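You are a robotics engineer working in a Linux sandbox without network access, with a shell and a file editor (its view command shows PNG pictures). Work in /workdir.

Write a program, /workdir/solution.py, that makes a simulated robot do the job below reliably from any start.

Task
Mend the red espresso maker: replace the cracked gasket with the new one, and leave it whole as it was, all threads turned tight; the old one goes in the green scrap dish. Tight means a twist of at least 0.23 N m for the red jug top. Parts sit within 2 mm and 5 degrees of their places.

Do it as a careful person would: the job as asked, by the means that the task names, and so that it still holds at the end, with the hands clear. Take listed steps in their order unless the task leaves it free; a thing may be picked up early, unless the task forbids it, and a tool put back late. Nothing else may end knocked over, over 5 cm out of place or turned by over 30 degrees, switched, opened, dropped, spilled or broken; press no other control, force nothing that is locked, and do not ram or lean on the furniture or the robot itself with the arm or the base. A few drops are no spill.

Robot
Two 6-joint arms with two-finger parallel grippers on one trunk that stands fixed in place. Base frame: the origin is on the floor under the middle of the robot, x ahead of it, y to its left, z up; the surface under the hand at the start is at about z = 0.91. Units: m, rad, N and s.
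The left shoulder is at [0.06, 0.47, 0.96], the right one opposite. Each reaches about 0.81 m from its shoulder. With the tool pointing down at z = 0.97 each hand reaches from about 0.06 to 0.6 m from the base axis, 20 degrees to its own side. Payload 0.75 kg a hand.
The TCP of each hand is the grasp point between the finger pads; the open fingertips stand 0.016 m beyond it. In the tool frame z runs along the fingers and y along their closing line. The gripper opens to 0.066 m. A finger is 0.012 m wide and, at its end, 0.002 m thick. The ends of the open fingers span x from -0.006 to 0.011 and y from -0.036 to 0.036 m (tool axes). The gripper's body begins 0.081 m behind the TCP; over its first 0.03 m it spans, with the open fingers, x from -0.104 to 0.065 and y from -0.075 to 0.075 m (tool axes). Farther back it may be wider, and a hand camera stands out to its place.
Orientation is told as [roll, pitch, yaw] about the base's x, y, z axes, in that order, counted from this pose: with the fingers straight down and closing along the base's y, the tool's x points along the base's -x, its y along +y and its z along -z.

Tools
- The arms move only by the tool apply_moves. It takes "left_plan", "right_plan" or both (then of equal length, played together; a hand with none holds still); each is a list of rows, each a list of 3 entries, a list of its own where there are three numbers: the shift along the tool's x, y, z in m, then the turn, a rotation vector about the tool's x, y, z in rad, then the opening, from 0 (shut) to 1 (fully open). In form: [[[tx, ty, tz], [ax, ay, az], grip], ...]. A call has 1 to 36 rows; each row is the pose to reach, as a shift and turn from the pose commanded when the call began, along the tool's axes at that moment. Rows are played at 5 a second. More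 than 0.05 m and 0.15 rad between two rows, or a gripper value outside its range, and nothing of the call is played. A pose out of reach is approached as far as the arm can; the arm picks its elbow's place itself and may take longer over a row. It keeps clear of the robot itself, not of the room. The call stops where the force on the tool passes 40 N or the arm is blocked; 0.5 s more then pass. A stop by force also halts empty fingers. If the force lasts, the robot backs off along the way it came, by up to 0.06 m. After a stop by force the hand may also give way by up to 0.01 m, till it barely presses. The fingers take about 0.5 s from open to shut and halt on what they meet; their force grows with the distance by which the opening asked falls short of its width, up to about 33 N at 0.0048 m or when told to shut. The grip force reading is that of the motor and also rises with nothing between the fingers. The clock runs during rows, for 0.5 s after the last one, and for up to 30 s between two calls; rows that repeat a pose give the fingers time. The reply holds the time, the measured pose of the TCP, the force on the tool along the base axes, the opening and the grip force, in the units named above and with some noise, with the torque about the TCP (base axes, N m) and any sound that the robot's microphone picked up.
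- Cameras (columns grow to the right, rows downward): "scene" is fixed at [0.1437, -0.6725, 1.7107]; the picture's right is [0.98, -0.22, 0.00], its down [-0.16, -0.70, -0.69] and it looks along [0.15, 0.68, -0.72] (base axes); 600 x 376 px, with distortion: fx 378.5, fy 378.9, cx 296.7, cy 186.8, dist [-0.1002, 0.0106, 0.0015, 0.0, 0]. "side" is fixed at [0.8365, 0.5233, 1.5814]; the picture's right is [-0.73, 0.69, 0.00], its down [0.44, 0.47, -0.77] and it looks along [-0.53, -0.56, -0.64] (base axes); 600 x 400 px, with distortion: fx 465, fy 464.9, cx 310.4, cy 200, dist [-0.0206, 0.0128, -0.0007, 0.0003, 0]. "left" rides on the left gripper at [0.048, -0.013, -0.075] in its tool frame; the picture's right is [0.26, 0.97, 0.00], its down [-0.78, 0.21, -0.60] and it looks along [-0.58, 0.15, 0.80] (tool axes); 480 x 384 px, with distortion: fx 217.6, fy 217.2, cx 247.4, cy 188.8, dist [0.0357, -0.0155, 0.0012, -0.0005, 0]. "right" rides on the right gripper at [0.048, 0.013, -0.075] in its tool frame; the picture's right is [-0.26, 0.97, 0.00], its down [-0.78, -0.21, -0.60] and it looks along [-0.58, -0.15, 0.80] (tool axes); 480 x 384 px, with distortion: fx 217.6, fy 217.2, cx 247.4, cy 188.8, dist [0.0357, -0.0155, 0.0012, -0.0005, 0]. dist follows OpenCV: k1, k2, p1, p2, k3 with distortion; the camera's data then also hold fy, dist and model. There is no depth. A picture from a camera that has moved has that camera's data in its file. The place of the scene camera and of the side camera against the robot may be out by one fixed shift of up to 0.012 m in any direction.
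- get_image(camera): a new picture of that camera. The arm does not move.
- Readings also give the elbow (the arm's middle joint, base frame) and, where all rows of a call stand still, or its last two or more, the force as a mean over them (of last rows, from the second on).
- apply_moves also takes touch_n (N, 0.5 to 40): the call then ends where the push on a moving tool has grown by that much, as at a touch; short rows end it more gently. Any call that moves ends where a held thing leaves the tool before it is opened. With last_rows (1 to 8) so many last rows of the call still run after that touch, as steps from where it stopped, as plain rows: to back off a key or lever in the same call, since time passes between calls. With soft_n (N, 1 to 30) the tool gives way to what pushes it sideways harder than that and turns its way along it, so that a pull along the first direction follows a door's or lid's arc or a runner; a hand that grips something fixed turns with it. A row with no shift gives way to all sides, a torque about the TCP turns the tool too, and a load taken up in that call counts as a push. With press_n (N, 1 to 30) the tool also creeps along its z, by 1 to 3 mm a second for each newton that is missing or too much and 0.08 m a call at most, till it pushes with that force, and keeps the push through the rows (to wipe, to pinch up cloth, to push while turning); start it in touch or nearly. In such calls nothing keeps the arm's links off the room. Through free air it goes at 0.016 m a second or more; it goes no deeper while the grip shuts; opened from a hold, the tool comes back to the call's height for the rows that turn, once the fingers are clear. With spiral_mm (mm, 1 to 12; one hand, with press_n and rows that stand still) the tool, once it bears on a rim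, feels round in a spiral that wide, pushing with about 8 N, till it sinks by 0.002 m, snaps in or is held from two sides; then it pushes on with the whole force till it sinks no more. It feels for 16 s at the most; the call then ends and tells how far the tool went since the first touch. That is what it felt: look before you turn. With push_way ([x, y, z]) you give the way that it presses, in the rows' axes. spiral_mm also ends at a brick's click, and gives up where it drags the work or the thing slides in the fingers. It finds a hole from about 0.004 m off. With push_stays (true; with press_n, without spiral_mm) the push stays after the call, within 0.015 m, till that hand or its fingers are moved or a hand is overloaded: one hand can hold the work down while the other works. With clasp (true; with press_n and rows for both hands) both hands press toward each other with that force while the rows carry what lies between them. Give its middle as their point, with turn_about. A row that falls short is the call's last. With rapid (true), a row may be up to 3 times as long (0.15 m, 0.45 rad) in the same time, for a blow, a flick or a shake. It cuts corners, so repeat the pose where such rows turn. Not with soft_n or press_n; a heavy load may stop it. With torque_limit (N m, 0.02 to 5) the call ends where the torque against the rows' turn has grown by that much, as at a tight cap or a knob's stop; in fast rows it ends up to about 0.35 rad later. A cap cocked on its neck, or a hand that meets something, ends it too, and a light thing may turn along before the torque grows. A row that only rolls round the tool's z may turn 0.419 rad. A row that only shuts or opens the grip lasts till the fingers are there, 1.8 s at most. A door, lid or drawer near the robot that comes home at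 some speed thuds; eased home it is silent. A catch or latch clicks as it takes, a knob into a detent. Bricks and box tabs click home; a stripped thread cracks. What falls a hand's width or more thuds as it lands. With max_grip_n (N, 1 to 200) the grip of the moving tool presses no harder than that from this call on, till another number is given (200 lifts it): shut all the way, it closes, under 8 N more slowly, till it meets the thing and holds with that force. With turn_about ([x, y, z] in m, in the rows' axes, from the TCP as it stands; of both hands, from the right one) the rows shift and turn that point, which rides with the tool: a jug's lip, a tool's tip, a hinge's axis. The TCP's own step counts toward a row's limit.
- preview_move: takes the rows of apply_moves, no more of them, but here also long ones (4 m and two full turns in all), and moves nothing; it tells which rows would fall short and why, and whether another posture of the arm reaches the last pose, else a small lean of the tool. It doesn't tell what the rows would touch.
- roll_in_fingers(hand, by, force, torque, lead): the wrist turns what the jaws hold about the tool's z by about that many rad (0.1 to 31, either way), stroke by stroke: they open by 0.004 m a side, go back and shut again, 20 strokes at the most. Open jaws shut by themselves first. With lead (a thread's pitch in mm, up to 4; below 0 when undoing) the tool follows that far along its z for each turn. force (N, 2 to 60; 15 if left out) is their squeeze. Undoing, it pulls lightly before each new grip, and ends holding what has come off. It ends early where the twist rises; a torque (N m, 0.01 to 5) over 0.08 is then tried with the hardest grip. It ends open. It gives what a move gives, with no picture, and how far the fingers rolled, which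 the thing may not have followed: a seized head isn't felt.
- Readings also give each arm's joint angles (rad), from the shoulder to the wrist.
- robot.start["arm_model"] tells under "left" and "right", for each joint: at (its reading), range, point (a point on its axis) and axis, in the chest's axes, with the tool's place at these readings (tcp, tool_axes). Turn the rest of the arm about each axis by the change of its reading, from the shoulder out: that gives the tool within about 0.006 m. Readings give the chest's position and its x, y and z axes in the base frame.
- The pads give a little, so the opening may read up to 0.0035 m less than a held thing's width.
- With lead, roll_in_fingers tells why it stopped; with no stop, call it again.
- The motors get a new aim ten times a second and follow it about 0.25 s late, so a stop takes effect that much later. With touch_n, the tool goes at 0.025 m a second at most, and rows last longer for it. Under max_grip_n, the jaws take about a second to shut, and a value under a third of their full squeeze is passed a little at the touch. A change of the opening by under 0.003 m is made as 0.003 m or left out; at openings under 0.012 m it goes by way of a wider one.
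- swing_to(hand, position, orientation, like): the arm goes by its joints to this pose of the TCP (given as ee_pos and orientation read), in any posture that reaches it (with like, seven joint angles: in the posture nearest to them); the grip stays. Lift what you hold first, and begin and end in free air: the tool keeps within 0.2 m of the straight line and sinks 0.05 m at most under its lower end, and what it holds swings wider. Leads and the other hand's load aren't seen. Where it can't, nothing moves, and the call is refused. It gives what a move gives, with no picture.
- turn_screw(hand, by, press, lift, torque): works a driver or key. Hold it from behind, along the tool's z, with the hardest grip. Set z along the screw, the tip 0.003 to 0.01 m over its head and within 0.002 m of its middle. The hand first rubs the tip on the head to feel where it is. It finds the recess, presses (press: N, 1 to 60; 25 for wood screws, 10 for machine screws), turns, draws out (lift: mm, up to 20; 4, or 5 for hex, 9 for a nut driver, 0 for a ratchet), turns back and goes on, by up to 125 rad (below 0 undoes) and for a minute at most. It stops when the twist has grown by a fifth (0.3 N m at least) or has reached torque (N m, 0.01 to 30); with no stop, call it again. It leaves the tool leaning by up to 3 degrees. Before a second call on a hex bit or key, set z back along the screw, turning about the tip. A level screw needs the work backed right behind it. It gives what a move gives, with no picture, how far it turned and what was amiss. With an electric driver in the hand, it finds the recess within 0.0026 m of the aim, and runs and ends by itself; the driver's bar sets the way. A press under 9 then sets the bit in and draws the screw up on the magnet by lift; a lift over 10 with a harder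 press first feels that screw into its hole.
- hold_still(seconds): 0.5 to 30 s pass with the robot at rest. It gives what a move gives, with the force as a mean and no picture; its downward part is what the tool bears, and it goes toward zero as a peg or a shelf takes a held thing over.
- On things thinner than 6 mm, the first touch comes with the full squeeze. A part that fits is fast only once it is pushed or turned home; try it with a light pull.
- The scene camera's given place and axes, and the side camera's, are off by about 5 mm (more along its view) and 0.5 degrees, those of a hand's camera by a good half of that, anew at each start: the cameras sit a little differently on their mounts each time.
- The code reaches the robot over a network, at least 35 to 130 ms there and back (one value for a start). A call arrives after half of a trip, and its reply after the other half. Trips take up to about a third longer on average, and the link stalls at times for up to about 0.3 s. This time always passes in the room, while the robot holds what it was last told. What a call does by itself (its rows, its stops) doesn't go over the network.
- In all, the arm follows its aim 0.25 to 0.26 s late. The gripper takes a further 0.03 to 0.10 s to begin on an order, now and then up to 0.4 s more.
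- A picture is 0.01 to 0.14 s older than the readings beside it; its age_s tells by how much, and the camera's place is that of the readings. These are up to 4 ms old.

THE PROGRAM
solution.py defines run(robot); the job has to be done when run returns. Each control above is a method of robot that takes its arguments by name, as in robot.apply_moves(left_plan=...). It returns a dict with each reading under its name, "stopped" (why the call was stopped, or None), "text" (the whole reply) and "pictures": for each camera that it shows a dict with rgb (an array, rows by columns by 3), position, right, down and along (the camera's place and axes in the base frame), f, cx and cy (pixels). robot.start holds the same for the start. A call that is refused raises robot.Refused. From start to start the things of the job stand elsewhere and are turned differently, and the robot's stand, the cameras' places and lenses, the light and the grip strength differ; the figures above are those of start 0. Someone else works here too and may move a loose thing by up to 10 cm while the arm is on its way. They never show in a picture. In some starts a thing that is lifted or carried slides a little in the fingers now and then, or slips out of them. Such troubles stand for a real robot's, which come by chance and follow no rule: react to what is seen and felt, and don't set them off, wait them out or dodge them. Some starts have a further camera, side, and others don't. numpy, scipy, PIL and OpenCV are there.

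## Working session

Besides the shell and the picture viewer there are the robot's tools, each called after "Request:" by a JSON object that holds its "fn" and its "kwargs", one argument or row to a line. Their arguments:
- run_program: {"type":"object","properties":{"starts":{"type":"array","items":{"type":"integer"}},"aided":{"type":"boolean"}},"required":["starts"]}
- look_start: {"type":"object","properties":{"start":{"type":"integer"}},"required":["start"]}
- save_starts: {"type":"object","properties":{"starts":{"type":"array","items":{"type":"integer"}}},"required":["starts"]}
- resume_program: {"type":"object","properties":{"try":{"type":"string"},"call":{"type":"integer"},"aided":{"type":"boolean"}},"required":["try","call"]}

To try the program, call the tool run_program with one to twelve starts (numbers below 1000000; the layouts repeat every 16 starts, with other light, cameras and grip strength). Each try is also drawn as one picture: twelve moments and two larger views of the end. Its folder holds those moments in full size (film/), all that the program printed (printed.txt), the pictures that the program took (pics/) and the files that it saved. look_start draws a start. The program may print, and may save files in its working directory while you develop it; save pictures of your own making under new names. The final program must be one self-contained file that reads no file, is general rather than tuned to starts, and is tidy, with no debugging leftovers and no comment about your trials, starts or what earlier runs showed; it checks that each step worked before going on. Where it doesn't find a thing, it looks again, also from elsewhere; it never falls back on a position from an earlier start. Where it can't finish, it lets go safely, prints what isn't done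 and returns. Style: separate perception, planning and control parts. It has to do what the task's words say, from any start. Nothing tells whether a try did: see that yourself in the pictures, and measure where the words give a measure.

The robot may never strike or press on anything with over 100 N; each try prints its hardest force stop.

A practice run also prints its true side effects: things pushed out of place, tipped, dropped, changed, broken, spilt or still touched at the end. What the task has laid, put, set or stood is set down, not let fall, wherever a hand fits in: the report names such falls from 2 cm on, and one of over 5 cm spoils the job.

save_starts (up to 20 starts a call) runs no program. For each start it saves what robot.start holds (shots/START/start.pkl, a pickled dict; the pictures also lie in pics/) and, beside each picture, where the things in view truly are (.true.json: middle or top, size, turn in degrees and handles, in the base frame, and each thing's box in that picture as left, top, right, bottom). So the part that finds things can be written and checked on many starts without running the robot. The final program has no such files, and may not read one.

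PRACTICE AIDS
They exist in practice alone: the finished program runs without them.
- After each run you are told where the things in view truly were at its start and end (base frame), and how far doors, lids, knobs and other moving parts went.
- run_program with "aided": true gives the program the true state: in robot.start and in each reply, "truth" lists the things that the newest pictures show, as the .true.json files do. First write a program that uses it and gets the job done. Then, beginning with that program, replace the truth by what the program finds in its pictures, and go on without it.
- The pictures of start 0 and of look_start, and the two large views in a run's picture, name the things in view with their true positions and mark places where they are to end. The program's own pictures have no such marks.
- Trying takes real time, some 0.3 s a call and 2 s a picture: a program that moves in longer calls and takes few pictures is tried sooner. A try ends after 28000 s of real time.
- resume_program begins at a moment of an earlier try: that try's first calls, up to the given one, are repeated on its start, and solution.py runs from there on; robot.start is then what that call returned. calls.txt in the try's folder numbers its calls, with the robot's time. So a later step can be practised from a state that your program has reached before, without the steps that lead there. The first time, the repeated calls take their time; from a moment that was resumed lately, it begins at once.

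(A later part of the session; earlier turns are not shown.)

```bash
cd /workdir; cat src/c_world.py src/d_chain.py
```

```text
# ----------------------------------------------------------------------------
# Perception: what is known of the whole scene
# ----------------------------------------------------------------------------

# Upright cylinders that cover each thing, in its own frame: x, bottom, top, radius.
RING_SOLIDS = [[0.0, -RING_THICKNESS, 0.0, RING_OUTER]]
SOLIDS = {"boiler": [[0.0, 0.0, 0.067, 0.039]],
          "jug": [[0.0, 0.049, 0.140, 0.038], [0.0, 0.140, 0.157, 0.009], [-0.040, 0.120, 0.131, 0.006],
                  [0.049, 0.114, 0.128, 0.008], [0.063, 0.077, 0.125, 0.007]],
          "plate": [[0.0, -0.0031, 0.0021, 0.028]],
          "old gasket": RING_SOLIDS,
          "new gasket": RING_SOLIDS,
          "dish": [[0.0, 0.0, 0.018, 0.070]],
          "box": [[x, 0.0, 0.024, 0.028] for x in (-0.025, 0.0, 0.025)]}
WORKTOP = np.array([[0.0, 0.0, 0.0, COUNTER, 10.0]])

# Heights of the floors that things are laid on, and of each part's frame in its seat on the boiler.
FLOORS = {"dish": 0.004, "box": 0.020}
SEATS = {"old gasket": 0.0625, "new gasket": 0.0625, "plate": 0.0644, "jug": 0.006}
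FLAT_PARTS = ("old gasket", "new gasket", "plate")
SHADES = {"old gasket": brownness, "new gasket": whiteness}
THREAD = 3 * math.pi


def placed(shape, pose):
    """A thing's cylinders in the base frame: x, y, bottom, top, radius."""
    shape = np.array(shape)
    feet = pose.outward(np.c_[shape[:, 0], np.zeros(len(shape)), shape[:, 1]])
    return np.c_[feet, feet[:, 2] + shape[:, 2] - shape[:, 1], shape[:, 3]]


def lying(name, place, floor=0.0):
    return upright(place[0], place[1], floor - SOLIDS[name][0][1])


def as_it_lies(pose):
    return pose if pose.tilt > ASKEW else levelled(pose)


def lies_as_seated(name, pose):
    return abs(pose.height - SEATS[name]) < 0.0015 and pose.tilt < 0.02


class World:
    """Where the things are, as far as the pictures have told."""

    def __init__(self):
        self.counter = CounterMap()
        self.places = {}
        self.twist = 0.0  # How far the jug is unscrewed from tight; None while it is off.
        self.shut_in = ["old gasket", "plate"]
        self.lined_up = False  # Whether the parts on the boiler are centred, and nothing has come near them since.
        self.home = None  # Where the boiler stood when the pot was first touched.
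        self.room_map = None
        self.front = None  # The x of the counter's front edge.

    # What follows from the places

    def solids(self, *without):
        return np.vstack([np.zeros((0, 5))] + [placed(SOLIDS[name], pose) for name, pose in self.places.items()
                                                if name not in without])

    def load(self, name):
        """The things that come along when this one is lifted."""
        return ["jug", "boiler"] if name == "jug" and self.twist is not None else [name]

    def seat(self, name):
        return self.places["boiler"].shifted(UP * SEATS[name])

    def off_seat(self, name):
        """How far a part that lies on the open boiler is from its middle; infinite if it lies elsewhere."""
        place = self.places.get(name)
        on_top = place is not None and abs(place.height - SEATS[name]) < 0.01
        return apart(place, self.places["boiler"]) if on_top else math.inf

    def stack(self):
        """The parts that lie on the open boiler, from the bottom up."""
        return [part for part in FLAT_PARTS if self.off_seat(part) < 0.02]

    def seated(self, name, slack=0.003):
        return self.off_seat(name) < slack and lies_as_seated(name, self.places[name])

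    def in_dish(self, name):
        place = self.places[name]
        return apart(place, self.places["dish"]) < 0.03 and place.height < 0.012 and place.tilt < 0.1

    def jug_on(self, boiler):
        """The jug's pose as it is now screwed on, for a pose of the boiler."""
        return boiler.shifted(UP * SEATS["jug"] * np.clip(self.twist / THREAD, 0, 1)).spun(self.twist)

    def chart(self):
        """Works out the room on the counter, with the things of the job thought away."""
        bare = self.counter.bare()
        extent = cv2.fillConvexPoly(np.zeros_like(bare), cv2.convexHull(cv2.findNonZero(cv2.erode(bare, disc(8)))), 1)
        for x, y, _, _, radius in self.solids("jug"):
            column, row = (np.array([x, y]) - MAP_ORIGIN) / MAP_STEP
            cv2.circle(bare, (round(column), round(row)), round((radius + 0.022) / MAP_STEP), 1, -1)
        bare = cv2.morphologyEx(bare, cv2.MORPH_CLOSE, disc(12)) & cv2.dilate(extent, disc(5))
        self.front = MAP_ORIGIN[0] + MAP_STEP * np.median(bare.argmax(1)[bare.any(1)])
        self.room_map = cv2.distanceTransform(np.pad(bare[1:-1, 1:-1], 1), cv2.DIST_L2, 5) * MAP_STEP

    def room(self, points):
        """How far points are from the counter's edge and from everything that is no part of the job."""
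        cells = (np.atleast_2d(points)[:, :2] - MAP_ORIGIN) / MAP_STEP
        return map_coordinates(self.room_map, cells.T[::-1], order=0)

    # Changes

    def note(self, name, pose):
        if name == "jug" and self.twist is not None:
            self.places["boiler"] = upright(pose.p[0], pose.p[1], 0, pose.yaw - self.twist)
        elif name == "boiler":
            shift = pose.p - self.places["boiler"].p
            self.places.update({part: self.places[part].shifted(shift) for part in self.stack()})
        self.places[name] = pose

    def touched(self):
        self.home = self.home or self.places["boiler"]

    def turn_jug(self, angle):
        """Notes that the jug has been turned on its thread."""
        self.twist += angle
        self.places["jug"] = self.jug_on(self.places["boiler"])

    def opened(self):
        """Notes that the jug has come off, and lays bare the parts that were shut in."""
        self.twist = None
        self.places.update({name: self.seat(name) for name in self.shut_in})

    def put(self, name, pose):
        """Notes that a thing has been let go. A jug that stands on the boiler is at the start of its thread."""
        boiler = self.places["boiler"]
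        if self.load(name) == ["jug"] and apart(pose, boiler) < 0.015:
            self.shut_in = self.stack()
            for part in self.shut_in:
                del self.places[part]
            self.twist = THREAD + wrapped(pose.yaw - boiler.yaw - THREAD)
            self.places["jug"] = self.jug_on(boiler)
        else:
            self.note(name, pose)

    def dropped(self, name, pose):
        self.put(name, lying(self.load(name)[-1], pose.p).spun(pose.yaw))

    # Looking

    def discover(self, name):
        """Looks for a large thing in all the views of the map; tells whether it was seen."""
        views = self.counter.views
        sightings = [find_block(views, name)] if name in BLOCKS else (find_jug(view, None) for view in views[::-1])
        pose = next(filter(None, sightings), None)
        if pose is not None:
            self.note(name, pose)
        return pose is not None

    def sight_held(self, name, view, guess, fingertips):
        """The pose of a thing in the fingers, which may have slid from the guess; None if it isn't seen."""
        if name == "plate":
            return self.sight(name, view, guess, 0.008)
        if name in SHADES:
            spread = [0.0003, 0.0003, 0.0005, 0.1, 0.1, 0.1]
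            ring, share = fit_ring(view, SHADES[name], guess, spread, (9, 5, 2.5, 2), fingertips)
            return ring if share > RING_FIT else None
        jug, _, share = fit_edges(view, guess, [0.003, 0.003, 0.003, 0, 0, 0], jug_edges, (15, 8, 4, 3))
        return jug if share > 0.6 else None

    def sight(self, name, view, guess, reach):
        """A thing's pose in a view, within reach of the guess; None if it isn't seen there."""
        if name == "jug":
            return find_jug(view, guess)
        if name == "boiler":
            return find_funnel(view, guess, reach)
        if name in BLOCKS:
            pose = find_block([view], name)
            return guess if pose and apart(pose, guess) < 0.01 else pose
        pose = find_plate(view, guess, reach) if name == "plate" else find_ring(view, SHADES[name], guess, reach)
        return pose and pose.spun(guess.yaw - pose.yaw)

    def recheck(self, name, view):
        """Looks for a thing at its last known place, then wherever it may have come to lie; tells whether it was seen."""
        last = self.places[name]
        guesses = [(last, 0.015)]
        if name == "boiler":
            if self.stack():
                return self.recheck(self.stack()[-1], view)
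            guesses.append((last, 0.12))
        elif name in FLAT_PARTS:
            guesses += [(lying(name, last.p, floor), 0.13) for floor in (0.0, FLOORS["box"], LIP_HEIGHT)]
        for guess, reach in guesses:
            pose = self.sight(name, view, guess, reach)
            if pose is not None and self.room(pose.p)[0] > 0:
                if name in FLAT_PARTS and pose.height > 0.05:
                    self._note_boiler_under(name, pose, view)
                self.note(name, pose)
                return True
        return False

    def _note_boiler_under(self, name, pose, view):
        """The boiler is where its funnel shows through a gasket, or else right under a part that lies as if seated."""
        under = upright(*pose.p[:2], 0, self.places["boiler"].yaw)
        boiler = name in SHADES and find_funnel(view, under, 0.03) or lies_as_seated(name, pose) and under
        if boiler:
            self.note("boiler", boiler)

    def align(self, view):
        """Corrects the pot's place across the line of sight of a view from the side; tells whether it was there."""
        jug = self.places["jug"]
        seen, _, share = fit_edges(view, jug, [0.003, 0.003, 0.003, 0, 0, 0], jug_edges, (12, 8, 4, 3))
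        across = unit(np.cross(UP, jug.p - view.pose.p))
        if share > 0.4:
            self.note("jug", jug.shifted(across * (across @ (seen.p - jug.p))))
        return share > 0.4

    def read_valve(self, view):
        """Takes the boiler's turn from its valve, and the least twist that agrees with it; tells whether it did."""
        boiler = valve_yaw(view, self.places["boiler"])
        if boiler is not None:
            self.places["boiler"] = boiler
            if self.twist is not None:
                self.twist = math.pi / 2 + wrapped(self.places["jug"].yaw - boiler.yaw - math.pi / 2)
        return boiler is not None
# ----------------------------------------------------------------------------
# Planning: the arms' kinematics
# ----------------------------------------------------------------------------

JOINTS = [0, 1, 3, 4, 5, 6]
STIFFNESS = np.array([125.0, 280.0, 250.0, 95.0, 90.0, 11.0])
FAR_REACH, FULL_REACH = 0.592, 0.603
TCP = np.zeros(3)


class Chain:
    """An arm's kinematics, from the model that the robot gives."""

    def __init__(self, start, hand):
        model = start["arm_model"][hand]
        chest = Pose(start["chest position"], squared_up(np.array(start["chest axes"]).T))
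        self.zero = np.array(model["at"])[JOINTS]
        self.axes = unit(np.array(model["axis"])[JOINTS]) @ chest.R.T
        self.points = chest.outward(np.array(model["point"])[JOINTS])
        self.tool = chest @ Pose(model["tcp"], squared_up(np.array(model["tool_axes"]).T))
        self.limits = np.array(model["range"])[JOINTS]
        self.shoulder = self.points[1]
        tool, axes, points = self.links(np.zeros(6))
        self.sense = math.copysign(1, axes[0, 2])
        self.upper_arm, self.forearm = norm(points[2] - points[1]), norm(points[4] - points[2])
        self.elbow_set = math.atan2(points[2, 0] - points[1, 0], points[2, 2] - points[1, 2])
        self.wrist = tool.inward(points[4])

    def links(self, q):
        """The tool's pose, and each joint's axis and a point on it."""
        R, shift, axes, points = np.eye(3), np.zeros(3), [], []
        for axis, point, angle in zip(self.axes, self.points, q - self.zero):
            axes.append(R @ axis)
            points.append(R @ point + shift)
            r = turn(axis * angle)
            shift = shift + R @ (point - r @ point)
            R = R @ r
        return Pose(shift, R) @ self.tool, np.array(axes), np.array(points)

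    def pose(self, q):
        return self.links(q)[0]

    def jacobian(self, q, point=TCP):
        """The tool's pose, and how each joint shifts and turns a point of the tool."""
        pose, axes, points = self.links(q)
        return pose, np.vstack([np.cross(axes, pose.outward(point) - points).T, axes.T])

    def hinged(self, q, point, height):
        """The joint angles at which a point of the tool is higher by so much, with only the shoulder turned."""
        return q + np.eye(6)[1] * height / self.jacobian(q, point)[1][2, 1]

    def solve(self, goal, q):
        """Joint angles near q for a pose, and by how much they miss it."""
        q, weight = np.array(q, float), np.repeat([1.0, 0.2], 3)
        for _ in range(60):
            pose, jacobian = self.jacobian(q)
            miss, jacobian = pose.step_to(goal) * weight, jacobian * weight[:, None]
            if norm(miss) < 2e-6:
                break
            step = np.linalg.solve(jacobian.T @ jacobian + 2e-5 * np.eye(6), jacobian.T @ miss)
            q = np.clip(q + step * min(1, 0.3 / (np.abs(step).max() + 1e-12)), self.limits[:, 0], self.limits[:, 1])
        return q, norm(miss)

    def stretch(self, goal):
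        """How far the wrist is from the shoulder at a pose."""
        return norm(goal.outward(self.wrist) - self.shoulder)

    def posture(self, goal, reach=FAR_REACH):
        """Joint angles for a pose, with the elbow up and well within the joints' ranges; None if there are none."""
        offset = goal.outward(self.wrist) - self.shoulder
        a, b, c = self.upper_arm, self.forearm, norm(offset)
        if not 0.22 < c < reach:
            return None
        swivel, lean = bearing(offset), math.acos(offset[2] / c)
        upper = lean - math.acos((a * a + c * c - b * b) / (2 * a * c)) - self.elbow_set
        fore = lean + math.acos((b * b + c * c - a * a) / (2 * b * c))
        hand = (turn(UP * swivel) @ turn([0, fore, 0])).T @ goal.R
        flip = math.copysign(1, hand[0, 2])
        q = np.array([swivel, upper, fore - upper, math.atan2(flip * hand[1, 2], flip * hand[0, 2]),
                      flip * math.acos(np.clip(hand[2, 2], -1, 1)), math.atan2(flip * hand[2, 1], -flip * hand[2, 0])])
        q[[0, 3, 5]] *= self.sense
        return q if (q > self.limits[:, 0] + 0.15).all() and (q < self.limits[:, 1] - 0.15).all() else None

    def leaned(self, goal, reach=FAR_REACH):
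        """The pose, with the tool leaning outward as far as it must to be reached."""
        axis = np.cross(heading(bearing(goal.p - self.shoulder)), UP)
        for angle in np.arange(0, 1.1, 0.04):
            pose = goal.swung(goal.p, axis * angle)
            if self.stretch(pose) < reach:
                break
        return pose

    def tucked(self, q, share):
        """The arm drawn up and back by a share of the way to its rest."""
        shoulder, elbow = share * (np.array([-0.35, 1.55]) - q[1:3])
        wrist = np.clip(q[4] - (shoulder + elbow) * math.cos(q[3]), -1.7, 2.05)
        return np.array([q[0], q[1] + shoulder, q[2] + elbow, q[3], wrist, q[5]])

    def give(self, q, force):
        """How far the commands must lie beyond the joints for the tool to press down with a force."""
        return -force * self.jacobian(q)[1][2] / STIFFNESS

    def load(self, q):
        """The lever of the arm's own weight at each joint, roughly, in m."""
        pose, axes, points = self.links(q)
        masses = ((1, (points[1] + points[2]) / 2, 0.25), (2, points[3], 0.3), (4, pose.outward([0, 0, -0.11]), 0.45))
        lever = np.zeros(6)
        for last, centre, share in masses:
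            lever[:last + 1] -= share * np.cross(axes[:last + 1], centre - points[:last + 1])[:, 2]
        return lever


JOINT_SCATTER = np.array([0.0010, 0.0013, 0.0022, 0.0016, 0.0022, 0.0014])


def best_joint_step(effect, miss):
    """A joint that is moved at all lands with some scatter, so only those move that are worth it."""
    options = []
    for code in range(1, 64):
        used = np.array([bool(code >> k & 1) for k in range(6)])
        step = np.zeros(6)
        step[used] = np.linalg.solve(effect[:, used].T @ effect[:, used] + np.eye(used.sum()) / 0.05 ** 2,
                                     effect[:, used].T @ miss)
        left = miss - effect @ step
        cost = (left ** 2).sum() + ((effect * JOINT_SCATTER * used) ** 2).sum() + norm(step / 0.05) ** 2
        options.append((max(np.abs(left).max(), 0.7), float(cost), code, step))
    return min(options)[3]
```

```bash
cd /workdir; cat src/e_plans.py
```

```text
# ----------------------------------------------------------------------------
# Planning: room for the hands
# ----------------------------------------------------------------------------

# Balls that cover a hand, in tool axes: x, y, z, radius. A finger's y counts from its inner face.
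FINGER_BALLS = np.array([[0.0045, 0.002, 0.011, 0.006], [0.003, 0.005, -0.003, 0.011], [0.001, 0.009, -0.024, 0.017],
                         [0.0, 0.013, -0.052, 0.026]])
BODY_BALLS = np.array([[0.0, y, -0.108, 0.031] for y in (-0.05, -0.025, 0.0, 0.025, 0.05)] + [
    [0.053, -0.013, -0.082, 0.013], [0.053, 0.013, -0.082, 0.013], [-0.080, 0.0, -0.128, 0.031],
    [-0.045, 0.0, -0.135, 0.020], [0.0, 0.0, -0.150, 0.042], [0.0, 0.0, -0.200, 0.045]])


def hand_balls(tool, opening=FULL_OPENING):
    fingers = FINGER_BALLS + [0, opening / 2, 0, 0]
    balls = np.vstack([fingers, fingers * [1, -1, 1, 1], BODY_BALLS])
    return np.c_[tool.outward(balls[:, :3]), balls[:, 3]]


def clearance(balls, solids):
    aside = np.linalg.norm(balls[:, None, :2] - solids[:, :2], axis=2) - solids[:, 4]
    beyond = np.maximum(solids[:, 2] - balls[:, 2:3], balls[:, 2:3] - solids[:, 3])
    return float((np.hypot(aside.clip(0), beyond.clip(0)) - balls[:, 3:]).min(initial=1.0))


def ball_gap(first, second):
    return float((np.linalg.norm(first[:, None, :3] - second[:, :3], axis=2) - first[:, 3:] - second[:, 3]).min())


def solid_gap(first, second):
    aside = np.linalg.norm(first[:, None, :2] - second[:, :2], axis=2) - first[:, 4:] - second[:, 4]
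    beyond = np.maximum(second[:, 2] - first[:, 3:4], first[:, 2:3] - second[:, 3])
    return float(np.maximum(aside, beyond).min(initial=1.0))


def plan_route(chain, first, last, opening, solids, other_hand):
    """Joint angles to pass through, so that the hand keeps clear of the things and of the other hand."""
    def room(q):
        balls = hand_balls(chain.pose(q), opening)
        return min(clearance(balls, np.vstack([solids, WORKTOP])), ball_gap(balls, other_hand))

    def margin(route):
        ends, least = (room(first), room(last)), 1.0
        for a, b in zip([first] + route, route):
            for share in np.linspace(0, 1, 2 + int(np.abs(b - a).max() / 0.08)):
                q = a + share * (b - a)
                wanted = min([0.03] + [end + 0.05 * np.abs(q - at).max() - 0.004 for end, at in zip(ends, (first, last))])
                least = min(least, room(q) - wanted)
        return least

    best = (-1.0, None)
    for up, down in ((0, 0), (0.4, 0), (0, 0.4), (0.4, 0.4), (1, 0), (0, 1), (1, 1)):
        route = [chain.tucked(q, share) for q, share in ((first, up), (last, down)) if share] + [last]
        best = max(best, (margin(route), route), key=lambda option: option[0])
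        if best[0] >= 0:
            break
    if best[0] < -0.015:
        raise Trouble("there is no clear way for the hand")
    return best[1]


# ----------------------------------------------------------------------------
# Planning: the grips
# ----------------------------------------------------------------------------

FINGERTIP = np.array([0.0045, 0.0, 0.0166])
TIP_CORNERS = np.array([[0.00937, 0.0, 0.01717], [-0.00052, 0.0, 0.01604]])
LEVEL_PITCH = 0.115
KNOB_IN_HAND = np.array([0.001, 0.0, 0.007])
HOLD_PITCH, HOLD_HEIGHT, HOLD_DEPTH = math.radians(22), 0.0345, 0.0025
WATCH_BACK = 0.12
SPANNER_SLACK = 0.15

# How a thing is handled: the opening to come with, how far the fingertips reach below a flat thing's frame, the
# squeeze, the least and most that the jaws may then read, the heights of the first and last look on the way in, that
# of the last look over its seat, that from which it is let go, the tool's pitches to choose from, and the slack on
# each of the tool's axes.
Style = namedtuple("Style", "opening depth force widths hover near seat_near drop pitches slack")
FLAT_PITCHES = [LEVEL_PITCH + lean for lean in (0, 0.15, -0.15, 0.3, -0.3, 0.45)]
RING_STYLE = Style(0.015, 0.0023, 12, (0.0038, 0.0056), 0.025, 0.006, 0.006, 0.0015, FLAT_PITCHES,
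                   np.array([0.0015, 0.0007, 0.0005, 0.015, 0.02, 0.04]))
STYLES = {"jug": Style(0.033, 0.0, 200, (0.013, 0.017), 0.028, 0.004, 0.007, 0.0, [0, -0.15, -0.3, -0.45, -0.6],
                       np.array([0.001, 0.001, 0.0012, 0.008, 0.008, 0.05])),
          "plate": Style(FULL_OPENING, 0.0012, 10, (0.053, 0.0575), 0.025, 0.007, 0.005, 0.0005, FLAT_PITCHES,
                         np.array([0.002, 0.0007, 0.0005, 0.007, 0.02, 0.05])),
          "old gasket": RING_STYLE,
          "new gasket": RING_STYLE._replace(widths=(0.0029, 0.0052))}
SEAT_SLACK = np.array([0.0005, 0.0005, 0.0006, 0.008, 0.008, 0.01])
COLLAR_SLACK = np.array([0.0003, 0.0003, 0.0012, 0.008, 0.008, 0.015])


def grip_on(name, hand, pitch):
    """The tool's pose in a thing's frame: on the jug's knob, across the plate, or on a gasket's wall with the
    gasket on the side that the hand's camera faces."""
    axes = tool_axes(0, pitch, 0)
    if name == "jug":
        return Pose(UP * KNOB_HEIGHT - axes @ KNOB_IN_HAND, axes)
    corners = TIP_CORNERS @ axes.T
    dipped = np.maximum(corners[:, 2].min() + 0.0025 - corners[:, 2], 0)
    tip = np.r_[dipped @ corners[:, :2] / dipped.sum(), corners[:, 2].min()]
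    aside = 0.0 if name == "plate" else 0.0255 if hand == "right" else -0.0255
    return Pose(np.array([0, aside, -STYLES[name].depth]) - tip, axes)


def holder_pose(boiler, way, back=0.0):
    """Nearly level fingers round the boiler's waist, pointing along a bearing; or drawn back from there."""
    axes = tool_axes(0, HOLD_PITCH - math.pi / 2, way)
    rise = 0.5 * max(0.0, back - 0.06)
    return Pose(boiler.p + UP * (HOLD_HEIGHT + rise) + heading(way) * (HOLD_DEPTH - back) - axes @ FINGERTIP, axes)


class Spanner(namedtuple("Spanner", "sense flipped")):
    """The open hand as a spanner: one finger behind the handle, one against the lid's rim. Sense 1 loosens. Flipped,
    the two fingers change places."""

    def pose(self, jug, angle=0.0, slack=0.0, up=0.0):
        grip = Pose([0.0265, self.sense * 0.0142, 0.1315 + up], tool_axes(0, 0, self.sense * (math.radians(219.2) - slack)))
        tool = jug.spun(self.sense * angle) @ grip
        return tool @ Pose([0.008, 0, 0]).spun(math.pi) if self.flipped else tool

    def stroke(self, chain, jug, span):
        """How far, up to a span, an arm can turn the jug in this way."""
        last = chain.posture(self.pose(jug, 0, SPANNER_SLACK, 0.022))
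        for angle in np.linspace(0, span, 2 + int(span / 0.1)):
            q = chain.posture(self.pose(jug, angle))
            if q is None or last is None or abs(q[5] - last[5]) > 1:
                return max(0.0, angle - 0.15)
            last = q
        return span


def best_spanner(chain, jug, sense, span):
    spanners = (Spanner(sense, flipped) for flipped in (False, True))
    return max(((spanner.stroke(chain, jug, span), spanner) for spanner in spanners), key=lambda option: option[0])


def above(chain, place, height, roll=0.0):
    """The fingertips at a height over a place, pointing down, with the wrist rolled from its middle."""
    axes = tool_axes(0, 0, bearing(place - chain.shoulder) + roll)
    return Pose(np.r_[place[:2], COUNTER + height] - axes @ FINGERTIP, axes)


# Where the left hand looks from, as x, y, yaw: for the survey, whose last is its rest, and for things not yet found.
LOOKOUTS = ((0.25, 0.28, 0.1), (0.27, 0.14, 0.6), (0.25, 0.45, 0.15))
FURTHER_LOOKOUTS = ((0.36, 0.12, 0.6), (0.40, 0.30, 0.2), (0.40, 0.48, 0.0), (0.30, 0.36, 0.7))


def lookouts(hand, places=LOOKOUTS):
    side = 1 if hand == "left" else -1
    return [Pose([x, side * y, COUNTER + 0.225], tool_axes(0, 0, -side * yaw)) for x, y, yaw in places]


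def valve_lookouts(chain, boiler, twist):
    """Poses with the camera on the valve's side of the boiler, somewhat toward the jug's handle; then on other sides."""
    toward_handle = 0.0 if twist is None else np.clip(wrapped(twist - math.pi / 2) / 2, -0.5, 0.5)
    for side in boiler.yaw + math.pi / 2 + toward_handle + np.radians([0, -90, 90, 180]):
        poses = (chain.leaned(Pose(boiler.p + heading(side) * 0.035 + UP * 0.195, tool_axes(0, 0, side + math.pi + roll)))
                 for roll in (0, 0.4, -0.4))
        yield from [pose for pose in poses if chain.posture(pose) is not None][:1]


# ----------------------------------------------------------------------------
# Planning: who does what, and where
# ----------------------------------------------------------------------------

# The tool's pose is place @ grip, from the thing's present place to the target.
Carry = namedtuple("Carry", "hand name grip target")
# The worker turns the jug from above while the helper, pointing along the way, holds the boiler. The valve then has
# to lie beyond the helper's fingertips, and the handle may sweep only so far to either side.
Setup = namedtuple("Setup", "worker helper boiler way")

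SPOTS = np.array([[x, y, COUNTER] for x in np.arange(0.29, 0.58, 0.015) for y in np.arange(-0.36, 0.54, 0.015)])
SPINS = np.radians(np.arange(0, 360, 15))
HEADROOM = 0.012
CRANK_SPAN = 1.25
HANDLE_FROM_WAY = np.radians([-42, -24])
HANDLE_SWEEP = math.radians(108)


class Planner:
    def __init__(self, world, chains):
        self.world, self.chains = world, chains

    def _distance(self, hand, points):
        return np.linalg.norm(np.atleast_2d(points)[:, :2] - self.chains[hand].shoulder[:2], axis=1)

    def nearest_hand(self, place):
        return min(HANDS, key=lambda hand: self._distance(hand, place)[0])

    def _shape(self, name):
        return sum((SOLIDS[part] for part in self.world.load(name)), [])

    def _gaps(self, radius, *without):
        """For each spot, the room that a thing of this radius has there."""
        solids = self.world.solids(*without)
        aside = np.linalg.norm(SPOTS[:, None, :2] - solids[:, :2], axis=2) - solids[:, 4]
        return np.minimum(aside.min(1), self.world.room(SPOTS) + 0.005) - radius

    def spots(self, name, cost):
        """Free places on the counter for a thing, the best first. cost is one number for each of SPOTS."""
        load = self.world.load(name)
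        gaps = self._gaps(SOLIDS[name][0][3], *load)
        cost = cost + 4 * np.maximum(0.055 - gaps, 0) + 3 * np.maximum(self.world.front + 0.11 - SPOTS[:, 0], 0)
        if "jug" not in load:
            cost = cost + 2 * np.maximum(0.135 - np.linalg.norm((SPOTS - self.world.places["jug"].p)[:, :2], axis=1), 0)
        return [lying(load[-1], SPOTS[k]) for k in np.argsort(cost) if gaps[k] > 0.02 and cost[k] < 10]

    def parking(self, name, hand):
        """Spots near the boiler for a part that is to go back, off the middle where the hands pass things on."""
        reach = self._distance(hand, SPOTS)
        cost = np.linalg.norm(SPOTS - self.world.places["boiler"].p, axis=1) + 0.1 * (np.abs(SPOTS[:, 1]) < 0.09)
        return self.spots(name, cost + 2 * np.maximum(reach - 0.44, 0) + 10 * ((reach > 0.51) | (reach < 0.24)))[:25]

    def jug_stand(self, held):
        """Where to stand the jug, which is in the hand already."""
        for spot in self.parking("jug", held.hand):
            carry = self.carry(held.hand, "jug", spot, grip=held.grip)
            if carry:
                return carry.target
        raise Trouble("there is no place to stand the jug")

    def _raised_side(self, name, place):
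        """The way to the side by which a gasket must be taken if it lies askew, or else None."""
        to_boiler = (self.world.places["boiler"].p - place.p) * [1, 1, 0]
        if name in SHADES and place.height > 0.05 and 0.004 < norm(to_boiler) < 0.03:
            return unit(to_boiler)
        return unit(place.R[:, 2] * [-1, -1, 0]) if name in SHADES and place.tilt > ASKEW else None

    def _stances(self, hand, name, place, grip, spins):
        """Of the grip's turns about the thing's axis, those at which the hand can work: cost, turn, the wrist's roll."""
        chain, style, world = self.chains[hand], STYLES[name], self.world
        body = placed(self._shape(name)[:1], place)
        under = [part for part, pose in world.places.items() if solid_gap(body, placed(SOLIDS[part], pose)) < 0.004]
        solids, found = world.solids(*world.load(name), *under), []
        side = self._raised_side(name, place)
        for spin in spins:
            tool = place.spun(spin) @ grip
            q = chain.posture(tool) if side is None or (tool.outward(FINGERTIP) - place.p) @ side > 0.016 else None
            if q is not None and chain.posture(tool.shifted(UP * style.hover)) is not None:
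                room = clearance(hand_balls(tool, style.opening), solids)
                if room > 0.005:
                    cost = 0.05 * abs(q[5]) + 20 * max(0, 0.025 - room) + 5 * max(0, chain.stretch(tool) - 0.55)
                    found.append((cost, spin, q[5]))
        return found

    def grip(self, name):
        """A hand and its grip for working on a thing where it is."""
        place = self.world.places[name]
        for pitch in STYLES[name].pitches:
            stances = [(cost, hand, spin) for hand in HANDS
                       for cost, spin, _ in self._stances(hand, name, place, grip_on(name, hand, pitch), SPINS)]
            if stances:
                _, hand, spin = min(stances)
                return hand, Pose([0, 0, 0]).spun(spin) @ grip_on(name, hand, pitch)
        raise Trouble(f"no hand reaches the {name}")

    def carry(self, hand, name, target, keep_turn=False, place=None, grip=None, pitches=6):
        """A way for one hand to bring a thing to a target, or None. With grip, the thing is in the hand already."""
        place = place or self.world.places[name]
        if self._distance(hand, [place.p, target.p]).max() > 0.72:
            return None
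        for base in [grip] if grip else [grip_on(name, hand, pitch) for pitch in STYLES[name].pitches[:pitches]]:
            starts = [(0, 0, 0)] if grip else self._stances(hand, name, place, base, SPINS)
            ends = starts and self._stances(hand, name, target, base, [s[1] for s in starts] if keep_turn else SPINS)
            pairs = sorted((a[0] + b[0] + 0.1 * abs(a[2] - b[2]), a[1], b[1]) for a in starts for b in ends
                           if a[1] == b[1] or not keep_turn)
            for _, first, last in pairs[:12]:
                carry = Carry(hand, name, Pose([0, 0, 0]).spun(first) @ base, target.spun(last - first))
                if self.path(carry, place) is not None:
                    return carry
        return None

    def relay(self, name, target, keep_turn, pitches):
        """A carry to a spot from where the other hand can go on to the target, or None."""
        place = self.world.places[name]
        giver = self.nearest_hand(place.p)
        taker = HANDS[giver == "left"]
        far = np.maximum(self._distance(giver, SPOTS), self._distance(taker, SPOTS))
        for spot in self.spots(name, 2 * far + 10 * (far > 0.66))[:25]:
            onward = self.carry(taker, name, target, place=spot, pitches=pitches)
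            carry = onward and self.carry(giver, name, spot, pitches=pitches)
            if carry and self.carry(taker, name, target, keep_turn, carry.target, pitches=pitches):
                return carry
        return None

    def leg(self, name, targets, keep_turn):
        """The next carry that brings a thing toward one of the targets, and whether it is the last."""
        for pitches in (4, 6):
            for target in targets:
                for hand in sorted(HANDS, key=lambda hand: self._distance(hand, target.p)[0]):
                    carry = self.carry(hand, name, target, keep_turn, pitches=pitches)
                    if carry:
                        return carry, True
            carry = self.relay(name, targets[0], keep_turn, pitches) if targets else None
            if carry:
                return carry, False
        raise Trouble(f"no hand can bring the {name} to its place")

    def vantages(self, name):
        """Hands and their poses from which to search for a thing, the most promising first."""
        last, solids = self.world.places[name].p, self.world.solids()
        heights = (0.095, 0.135, 0.185) if name in ("plate", "boiler") else (0.185,)
        for away in (0.0, 0.09, 0.18):
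            for angle in np.linspace(0, 2 * math.pi, 1 + int(away / 0.018), endpoint=False):
                place = last + away * heading(angle)
                hand = self.nearest_hand(place)
                chain = self.chains[hand]
                poses = (chain.leaned(above(chain, place, height)) for height in heights
                         if height > 0.18 or place[0] < self.world.front + 0.03 or self.world.room(place)[0] > 0.02)
                usable = [pose for pose in poses
                          if chain.posture(pose) is not None and clearance(hand_balls(pose), solids) > 0.015]
                if usable and in_work_area(place):
                    yield hand, usable[0]

    def path(self, carry, place):
        """The thing's poses from just above a place to just above the target, as low as it may go; or None."""
        chain, world, name = self.chains[carry.hand], self.world, carry.name
        shape, solids = self._shape(name), np.vstack([world.solids(*world.load(name)), WORKTOP])
        if solid_gap(placed(shape, carry.target)[3:5], solids) < 0.01:
            return None
        rolls = [wrapped((end @ carry.grip).yaw + math.pi - bearing(end.p - chain.shoulder)) for end in (place, carry.target)]
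        spin = rolls[1] - rolls[0] + bearing(carry.target.p - chain.shoulder) - bearing(place.p - chain.shoulder)
        shift = (carry.target.p - place.p) * [1, 1, 0]
        shares = np.linspace(0, 1, 2 + int(max(norm(shift) / 0.018, abs(spin) / 0.15)))
        options = []
        for bow in (0, 0.06, -0.06, 0.12, -0.12)[:5 if norm(shift) > 0.1 else 1]:
            aside = np.outer(np.sin(math.pi * shares) ** 0.7 * bow, unit(np.cross(UP, shift)))
            points = place.p + np.outer(shares, shift) + aside
            poses = [upright(x, y, 0, place.yaw + share * spin) for (x, y, _), share in zip(points, shares)]
            heights = np.array([self._clear_height(pose, shape, carry, solids) for pose in poses])
            heights = np.max([heights, np.r_[heights[1:], 0], np.r_[place.height, heights[:-1]]], 0)
            if world.load(name) == ["jug"]:
                heights = np.maximum.accumulate(heights[::-1])[::-1]
            poses = [pose.shifted(UP * height) for pose, height in zip(poses, heights)]
            overhangs = bow and points[1:-1, 0].min() < world.front + 0.05
            if not overhangs and all(chain.posture(pose @ carry.grip, FULL_REACH - 0.003) is not None for pose in poses):
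                options.append((heights.max() + 0.1 * abs(bow), poses))
        return min(options, key=lambda option: option[0])[1] if options else None

    def _clear_height(self, pose, shape, carry, solids):
        """The height to which a thing must be raised from a pose, so that it and the hand pass over what is there."""
        balls, body = hand_balls(pose @ carry.grip, STYLES[carry.name].opening), placed(shape, pose)
        parts = np.vstack([body[:, [0, 1, 2, 4]], balls - np.outer(balls[:, 3], [0, 0, 1, 0])])
        over = np.linalg.norm(parts[:, None, :2] - solids[:, :2], axis=2) < parts[:, 3:] + solids[:, 4] + 0.012
        height = ((solids[:, 3] - parts[:, 2:3])[over]).max() + HEADROOM
        unknown = self.world.room(pose.p)[0] < shape[0][3]
        return max(height, COUNTER + 0.04 - body[:, 2].min()) if unknown else height

    def setup(self):
        """Where the pot is to stand for both hands to work at it, as near to its present place as may be."""
        boiler, load = self.world.places["boiler"], ("jug", "boiler")
        spots, home = np.vstack([boiler.p, SPOTS]), self.world.home or boiler
        gaps = np.r_[0.04, self._gaps(0.039, *load)]
        ways, options = np.radians(np.arange(-120, 121, 6)), []
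        for worker, helper in (HANDS, HANDS[::-1]):
            near, far = self._distance(worker, spots), self._distance(helper, spots)
            base = (6 * np.linalg.norm(spots - boiler.p, axis=1) + 3 * np.linalg.norm(spots - home.p, axis=1)
                    + 10 * np.maximum(near - 0.46, 0) + 10 * np.maximum(far - 0.74, 0) + 20 * np.maximum(0.04 - gaps, 0))
            for k in np.flatnonzero((gaps > 0.02) & (0.27 < near) & (near < 0.5) & (far < 0.81)):
                for way in ways[np.abs(wrapped(ways - bearing(spots[k] - self.chains[helper].shoulder))) < 1.0]:
                    as_it_is = k == 0 and HANDLE_FROM_WAY[0] <= wrapped(boiler.yaw - way) <= HANDLE_FROM_WAY[1]
                    yaw = boiler.yaw if as_it_is else way + HANDLE_FROM_WAY.mean()
                    cost = base[k] + 0.5 * (not as_it_is) + 0.2 * abs(wrapped(yaw - boiler.yaw))
                    options.append((cost, worker, helper, k, yaw, way))
        solids, best = self.world.solids(*load), (math.inf, None)
        for cost, worker, helper, k, yaw, way in sorted(options):
            if cost >= best[0]:
                break
            setup = Setup(worker, helper, upright(*spots[k, :2], 0, yaw), way)
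            best = min(best, (cost + self._strain(setup, solids), setup), key=lambda option: option[0])
        if best[1] is None:
            raise Trouble("there is no place where both hands can work at the pot")
        return best[1]

    def _strain(self, setup, solids):
        """How awkward a setup is for the hands; infinite if they can't work there."""
        worker, helper, boiler = self.chains[setup.worker], self.chains[setup.helper], setup.boiler
        strain = 0.0
        for back in (0.0, 0.03, 0.06, WATCH_BACK):
            tool = holder_pose(boiler, setup.way, back)
            q, balls = helper.posture(tool), hand_balls(tool)
            low = balls[(balls[:, 2] - balls[:, 3] < COUNTER + 0.045) & (balls[:, 0] > self.world.front + 0.04)]
            room = min(clearance(balls, solids), (self.world.room(low) - low[:, 3] + 0.01).min(initial=1.0))
            if q is None or abs(q[4]) < 0.22 or room < 0.008:
                return math.inf
            strain = max(strain, 30 * max(0, 0.025 - room) + 2 * max(0, 0.35 - abs(q[4])))
        for sense, first, last in ((1, 0.0, CRANK_SPAN), (-1, CRANK_SPAN, -0.7)):
            stroke, spanner = best_spanner(worker, boiler.spun(first), sense, abs(last - first))
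            if stroke < abs(last - first):
                return math.inf
            strain += 0.1 * spanner.flipped
        if worker.posture(above(worker, boiler.p, 0.172)) is None:
            return math.inf
        return strain if any(self.carry(hand, "jug", self.world.jug_on(boiler), True) for hand in HANDS) else math.inf
```

```bash
cd /workdir; cat src/f_arm.py
```

```text
# ----------------------------------------------------------------------------
# Control: one arm
# ----------------------------------------------------------------------------

class Link:
    """The robot, with its latest readings."""

    def __init__(self, robot):
        self.robot = robot
        self.readings = robot.start

    def call(self, name, **arguments):
        """A refused call has moved nothing, and is tried again: a way for a swing may be found another time."""
        for tries_left in reversed(range(4)):
            try:
                reply = getattr(self.robot, name)(**arguments)
            except self.robot.Refused as refusal:
                if not tries_left:
                    raise Setback(f"{name} was refused: {refusal}")
            else:
                self.readings = reply if "left_ee_pos" in reply else self.readings
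                return reply

    def view(self, camera):
        return View(camera, self.call("get_image", camera=camera)["pictures"][camera])


class Arm:
    """Moves a hand to true poses. The joints' zero errors are learned from located pictures, and the friction's
    dead band is made up for in the commands."""

    def __init__(self, link, hand, counter):
        self.link, self.hand, self.counter = link, hand, counter
        start = link.robot.start
        self.chain = Chain(start, hand)
        self.nominal_mount = self.chain.tool.inverse() @ View(hand, start["pictures"][hand]).told
        self.mount = self.nominal_mount
        self.forget()
        self.command = self.read_q()
        self.grip = min(1.0, self.opening / FULL_OPENING)
        self.stickiness = np.full((2, 6), 0.85)

    # What is known about the arm

    def reading(self, name):
        return self.link.readings[f"{self.hand}_{name}"]

    @property
    def opening(self):
        return float(self.reading("opening"))

    def read_q(self):
        """The joint angles, whose readings come in coarse steps, refined by the reading of the tool's pose."""
        q = np.array(self.reading("joint angles"))[JOINTS]
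        pose, jacobian = self.chain.jacobian(q)
        miss = pose.step_to(Pose(self.reading("ee_pos"), tool_axes(*self.reading("orientation"))))
        noise = np.diag(np.repeat([0.2, 2.5], 3) ** 2)
        return q + jacobian.T @ np.linalg.solve(jacobian @ jacobian.T + noise, miss)

    @property
    def wrist_torque(self):
        return float(STIFFNESS[5] * abs(self.read_q() - self.command)[5])

    @property
    def balls(self):
        return hand_balls(self.pose, self.opening)

    def forget(self):
        self.errors = np.zeros(9)
        self.doubt = np.diag(np.r_[0.02, 0.02, 0.03, 0.06, 0.04, 0.04, 0.008, 0.008, 0.004] ** 2)
        self.learned_at = None

    def pose_at(self, q):
        return self.chain.pose(q + self.errors[:6]).shifted(self.errors[6:])

    @property
    def pose(self):
        return self.pose_at(self.read_q())

    def q_for(self, goal, near=None):
        near = self.read_q() if near is None else near
        q, miss = self.chain.solve(goal.shifted(-self.errors[6:]), near + self.errors[:6])
        return q - self.errors[:6], miss

    def learn(self, view):
        """Kalman step on the joints' zero errors and the arm's place in the map."""
        if self.learned_at is not None:
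            moved = np.minimum(np.abs(view.q - self.learned_at), 0.3) + 0.01
            self.doubt = self.doubt + np.diag(np.r_[moved * 0.02 ** 2, [moved.max() * 0.001 ** 2] * 3])
        self.learned_at = view.q
        seen = view.pose @ self.mount.inverse()
        before = self.errors
        for _ in range(2):
            jacobian = np.c_[self.chain.jacobian(view.q + self.errors[:6])[1], np.eye(6)[:, :3]]
            miss = self.pose_at(view.q).step_to(seen) + jacobian @ (self.errors - before)
            noise = np.diag(np.repeat([0.0002, 0.001], 3) ** 2)
            gain = self.doubt @ jacobian.T @ np.linalg.inv(jacobian @ self.doubt @ jacobian.T + noise)
            self.errors = before + gain @ miss
        self.doubt = (np.eye(9) - gain @ jacobian) @ self.doubt

    def look(self):
        """A picture from this hand, located on the counter if that can be done."""
        view = self.link.view(self.hand)
        view.q, view.opening, view.mount = self.read_q(), self.opening, self.mount
        view.pose = self.pose @ self.mount
        if self.counter.locate(view, wide=self.learned_at is None):
            self.learn(view)
        return view

    # Moves

    def sag_and_band(self, q):
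        lever = self.chain.load(q)
        sag = lever * [0, 0.07, 0.027, 0, 0, 0]
        band = np.array([0.003, 0.004, 0.004, 0.004, 0.005, 0.005]) + np.abs(lever) * [0, 0.055, 0.025, 0, 0, 0]
        return sag, band

    def _rows(self, commands, grip):
        base = self.chain.pose(self.command).inverse()
        steps = [base @ self.chain.pose(q) for q in commands]
        return [[step.p.tolist(), turn_of(step.R).tolist(), float(grip)] for step in steps]

    def play(self, commands, grip=None, **options):
        """Sends joint commands as rows; tells why the call was stopped, if it was."""
        self.grip = self.grip if grip is None else grip
        for first in range(0, len(commands), 36):
            part = commands[first:first + 36]
            reply = self.link.call("apply_moves", **{f"{self.hand}_plan": self._rows(part, self.grip)}, **options)
            self.command = part[-1]
            if reply["stopped"]:
                self.command = self.read_q()
                with suppress(Setback):
                    self.swing(self.command)
                return reply["stopped"]
        return None

    def _spaced(self, commands, stride=0.04, twist=0.12):
        """The commands with more put between them where a row would be too long."""
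        spaced, last = [], self.command
        for q in commands:
            step = self.chain.pose(last).step_to(self.chain.pose(q))
            count = max(1, math.ceil(max(norm(step[:3]) / stride, norm(step[3:]) / twist, np.abs(q - last).max() / 0.3)))
            spaced += [last + (q - last) * k / count for k in range(1, count + 1)]
            last = q
        return spaced

    def _led(self, path):
        """Commands that bring the joints along a path in spite of sag and friction."""
        commands, at = [], self.read_q()
        for q in path:
            sag, band = self.sag_and_band(q)
            commands.append(q - sag + band * np.clip((q - at) / 0.003, -1, 1))
            at = np.where(np.abs(q - at) > 0.003, q, at)
        return commands

    def follow(self, poses, rest=1):
        """Goes through poses that lie close together, and stays some rows at the last one."""
        q, path = self.read_q(), []
        for pose in poses:
            q, miss = self.q_for(pose, q)
            if miss > 0.002:
                raise Setback(f"the {self.hand} arm does not reach")
            path.append(q)
        commands = self._spaced(self._led(path))
        return self.play(commands + commands[-1:] * rest)

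    def move(self, goal, stride=0.015, twist=0.1):
        return self.follow(between(self.pose, goal, stride, twist))

    def rise(self, height, stride=0.01):
        return self.move(self.pose.shifted(UP * height), stride)

    def hinge(self, point, height):
        """Raises or lowers a point of the tool by the shoulder alone. The other joints stay stuck, so nothing strays."""
        q = self.read_q()
        shares = np.linspace(0, 1, 2 + int(abs(height) / 0.003))[1:]
        commands = self._spaced(self._led([self.chain.hinged(q, point, share * height) for share in shares]))
        return self.play(commands + commands[-1:])

    def screw(self, angle, rise, press):
        """Rolls the wrist about the vertical, while the tool presses down and rises with a thread."""
        first = self.read_q()
        last = self.q_for(self.pose.shifted(UP * rise))[0]
        last[5] += math.copysign(angle, angle * self.chain.jacobian(first)[1][5, 5])
        lead = self.chain.give(first, press) - self.sag_and_band(first)[0]
        return self.play(self._spaced([first + lead] * 2 + [last + lead] * 2))

    def swing(self, q):
        """Goes by the joints to these angles; this also fixes the commanded pose anew."""
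        command = self._led([q])[0]
        pose = self.chain.pose(command)
        orientation = Rotation.from_matrix(pose.R @ TOOL_DOWN).as_euler("xyz")
        reply = self.link.call("swing_to", hand=self.hand, position=pose.p.tolist(), orientation=orientation.tolist(),
                               like=np.insert(command, 2, 0.0).tolist())
        self.command = self.read_q() if reply["stopped"] else command
        if reply["stopped"]:
            raise Setback(f"the {self.hand} arm was stopped")

    def relax(self, grip=None, rows=1, press=0.0, **options):
        """Commands the place where the arm is, so that it neither creeps nor pushes, or only presses down."""
        q = self.read_q()
        command = q - self.sag_and_band(q)[0] + self.chain.give(q, press)
        return self.play(self._spaced([command]) + [command] * (rows - 1), grip, **options)

    def shut(self, force=200):
        self.play([self.command] * (3 if force > 30 else 6), 0.0, max_grip_n=force)
        return self.opening

    def open(self, width=FULL_OPENING):
        self.relax(width / FULL_OPENING, 4, max_grip_n=200)

    def miss(self, goal, point=TCP):
        """The step that a point of the tool lacks to a goal, along and about the goal's own axes."""
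        return ((self.pose @ Pose(point)).step_to(goal @ Pose(point)).reshape(2, 3) @ goal.R).ravel()

    def settle(self, goal, slack, point=TCP, tries=20):
        """Fine positioning in free air, till a point of the tool misses by less than the slack on each of its axes."""
        for attempt in range(tries):
            q, miss = self.read_q(), self.miss(goal, point) / slack
            if np.abs(miss).max() < 1:
                if attempt:
                    return True
                self.relax()
                continue
            effect = np.kron(np.eye(2), goal.R.T) @ self.chain.jacobian(q + self.errors[:6], point)[1] / slack[:, None]
            step = best_joint_step(effect, miss)
            way, driven = np.sign(step), np.flatnonzero(step)
            sag, band = self.sag_and_band(q)
            edges = (way > 0).astype(int), np.arange(6)
            rest = q + step - sag
            drive = self._spaced([rest + way * band * self.stickiness[edges]])
            if self.play(drive + drive[-1:] * 3 + [rest]):
                return False
            short = (q + step - self.read_q()) * way + 0.002 * (np.abs(self.read_q() - q) < 0.3 * np.abs(step))
            self.stickiness[edges] = np.clip(self.stickiness[edges] + 0.3 * np.isin(range(6), driven) * short / band, 0.4, 1.6)
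        return False
```

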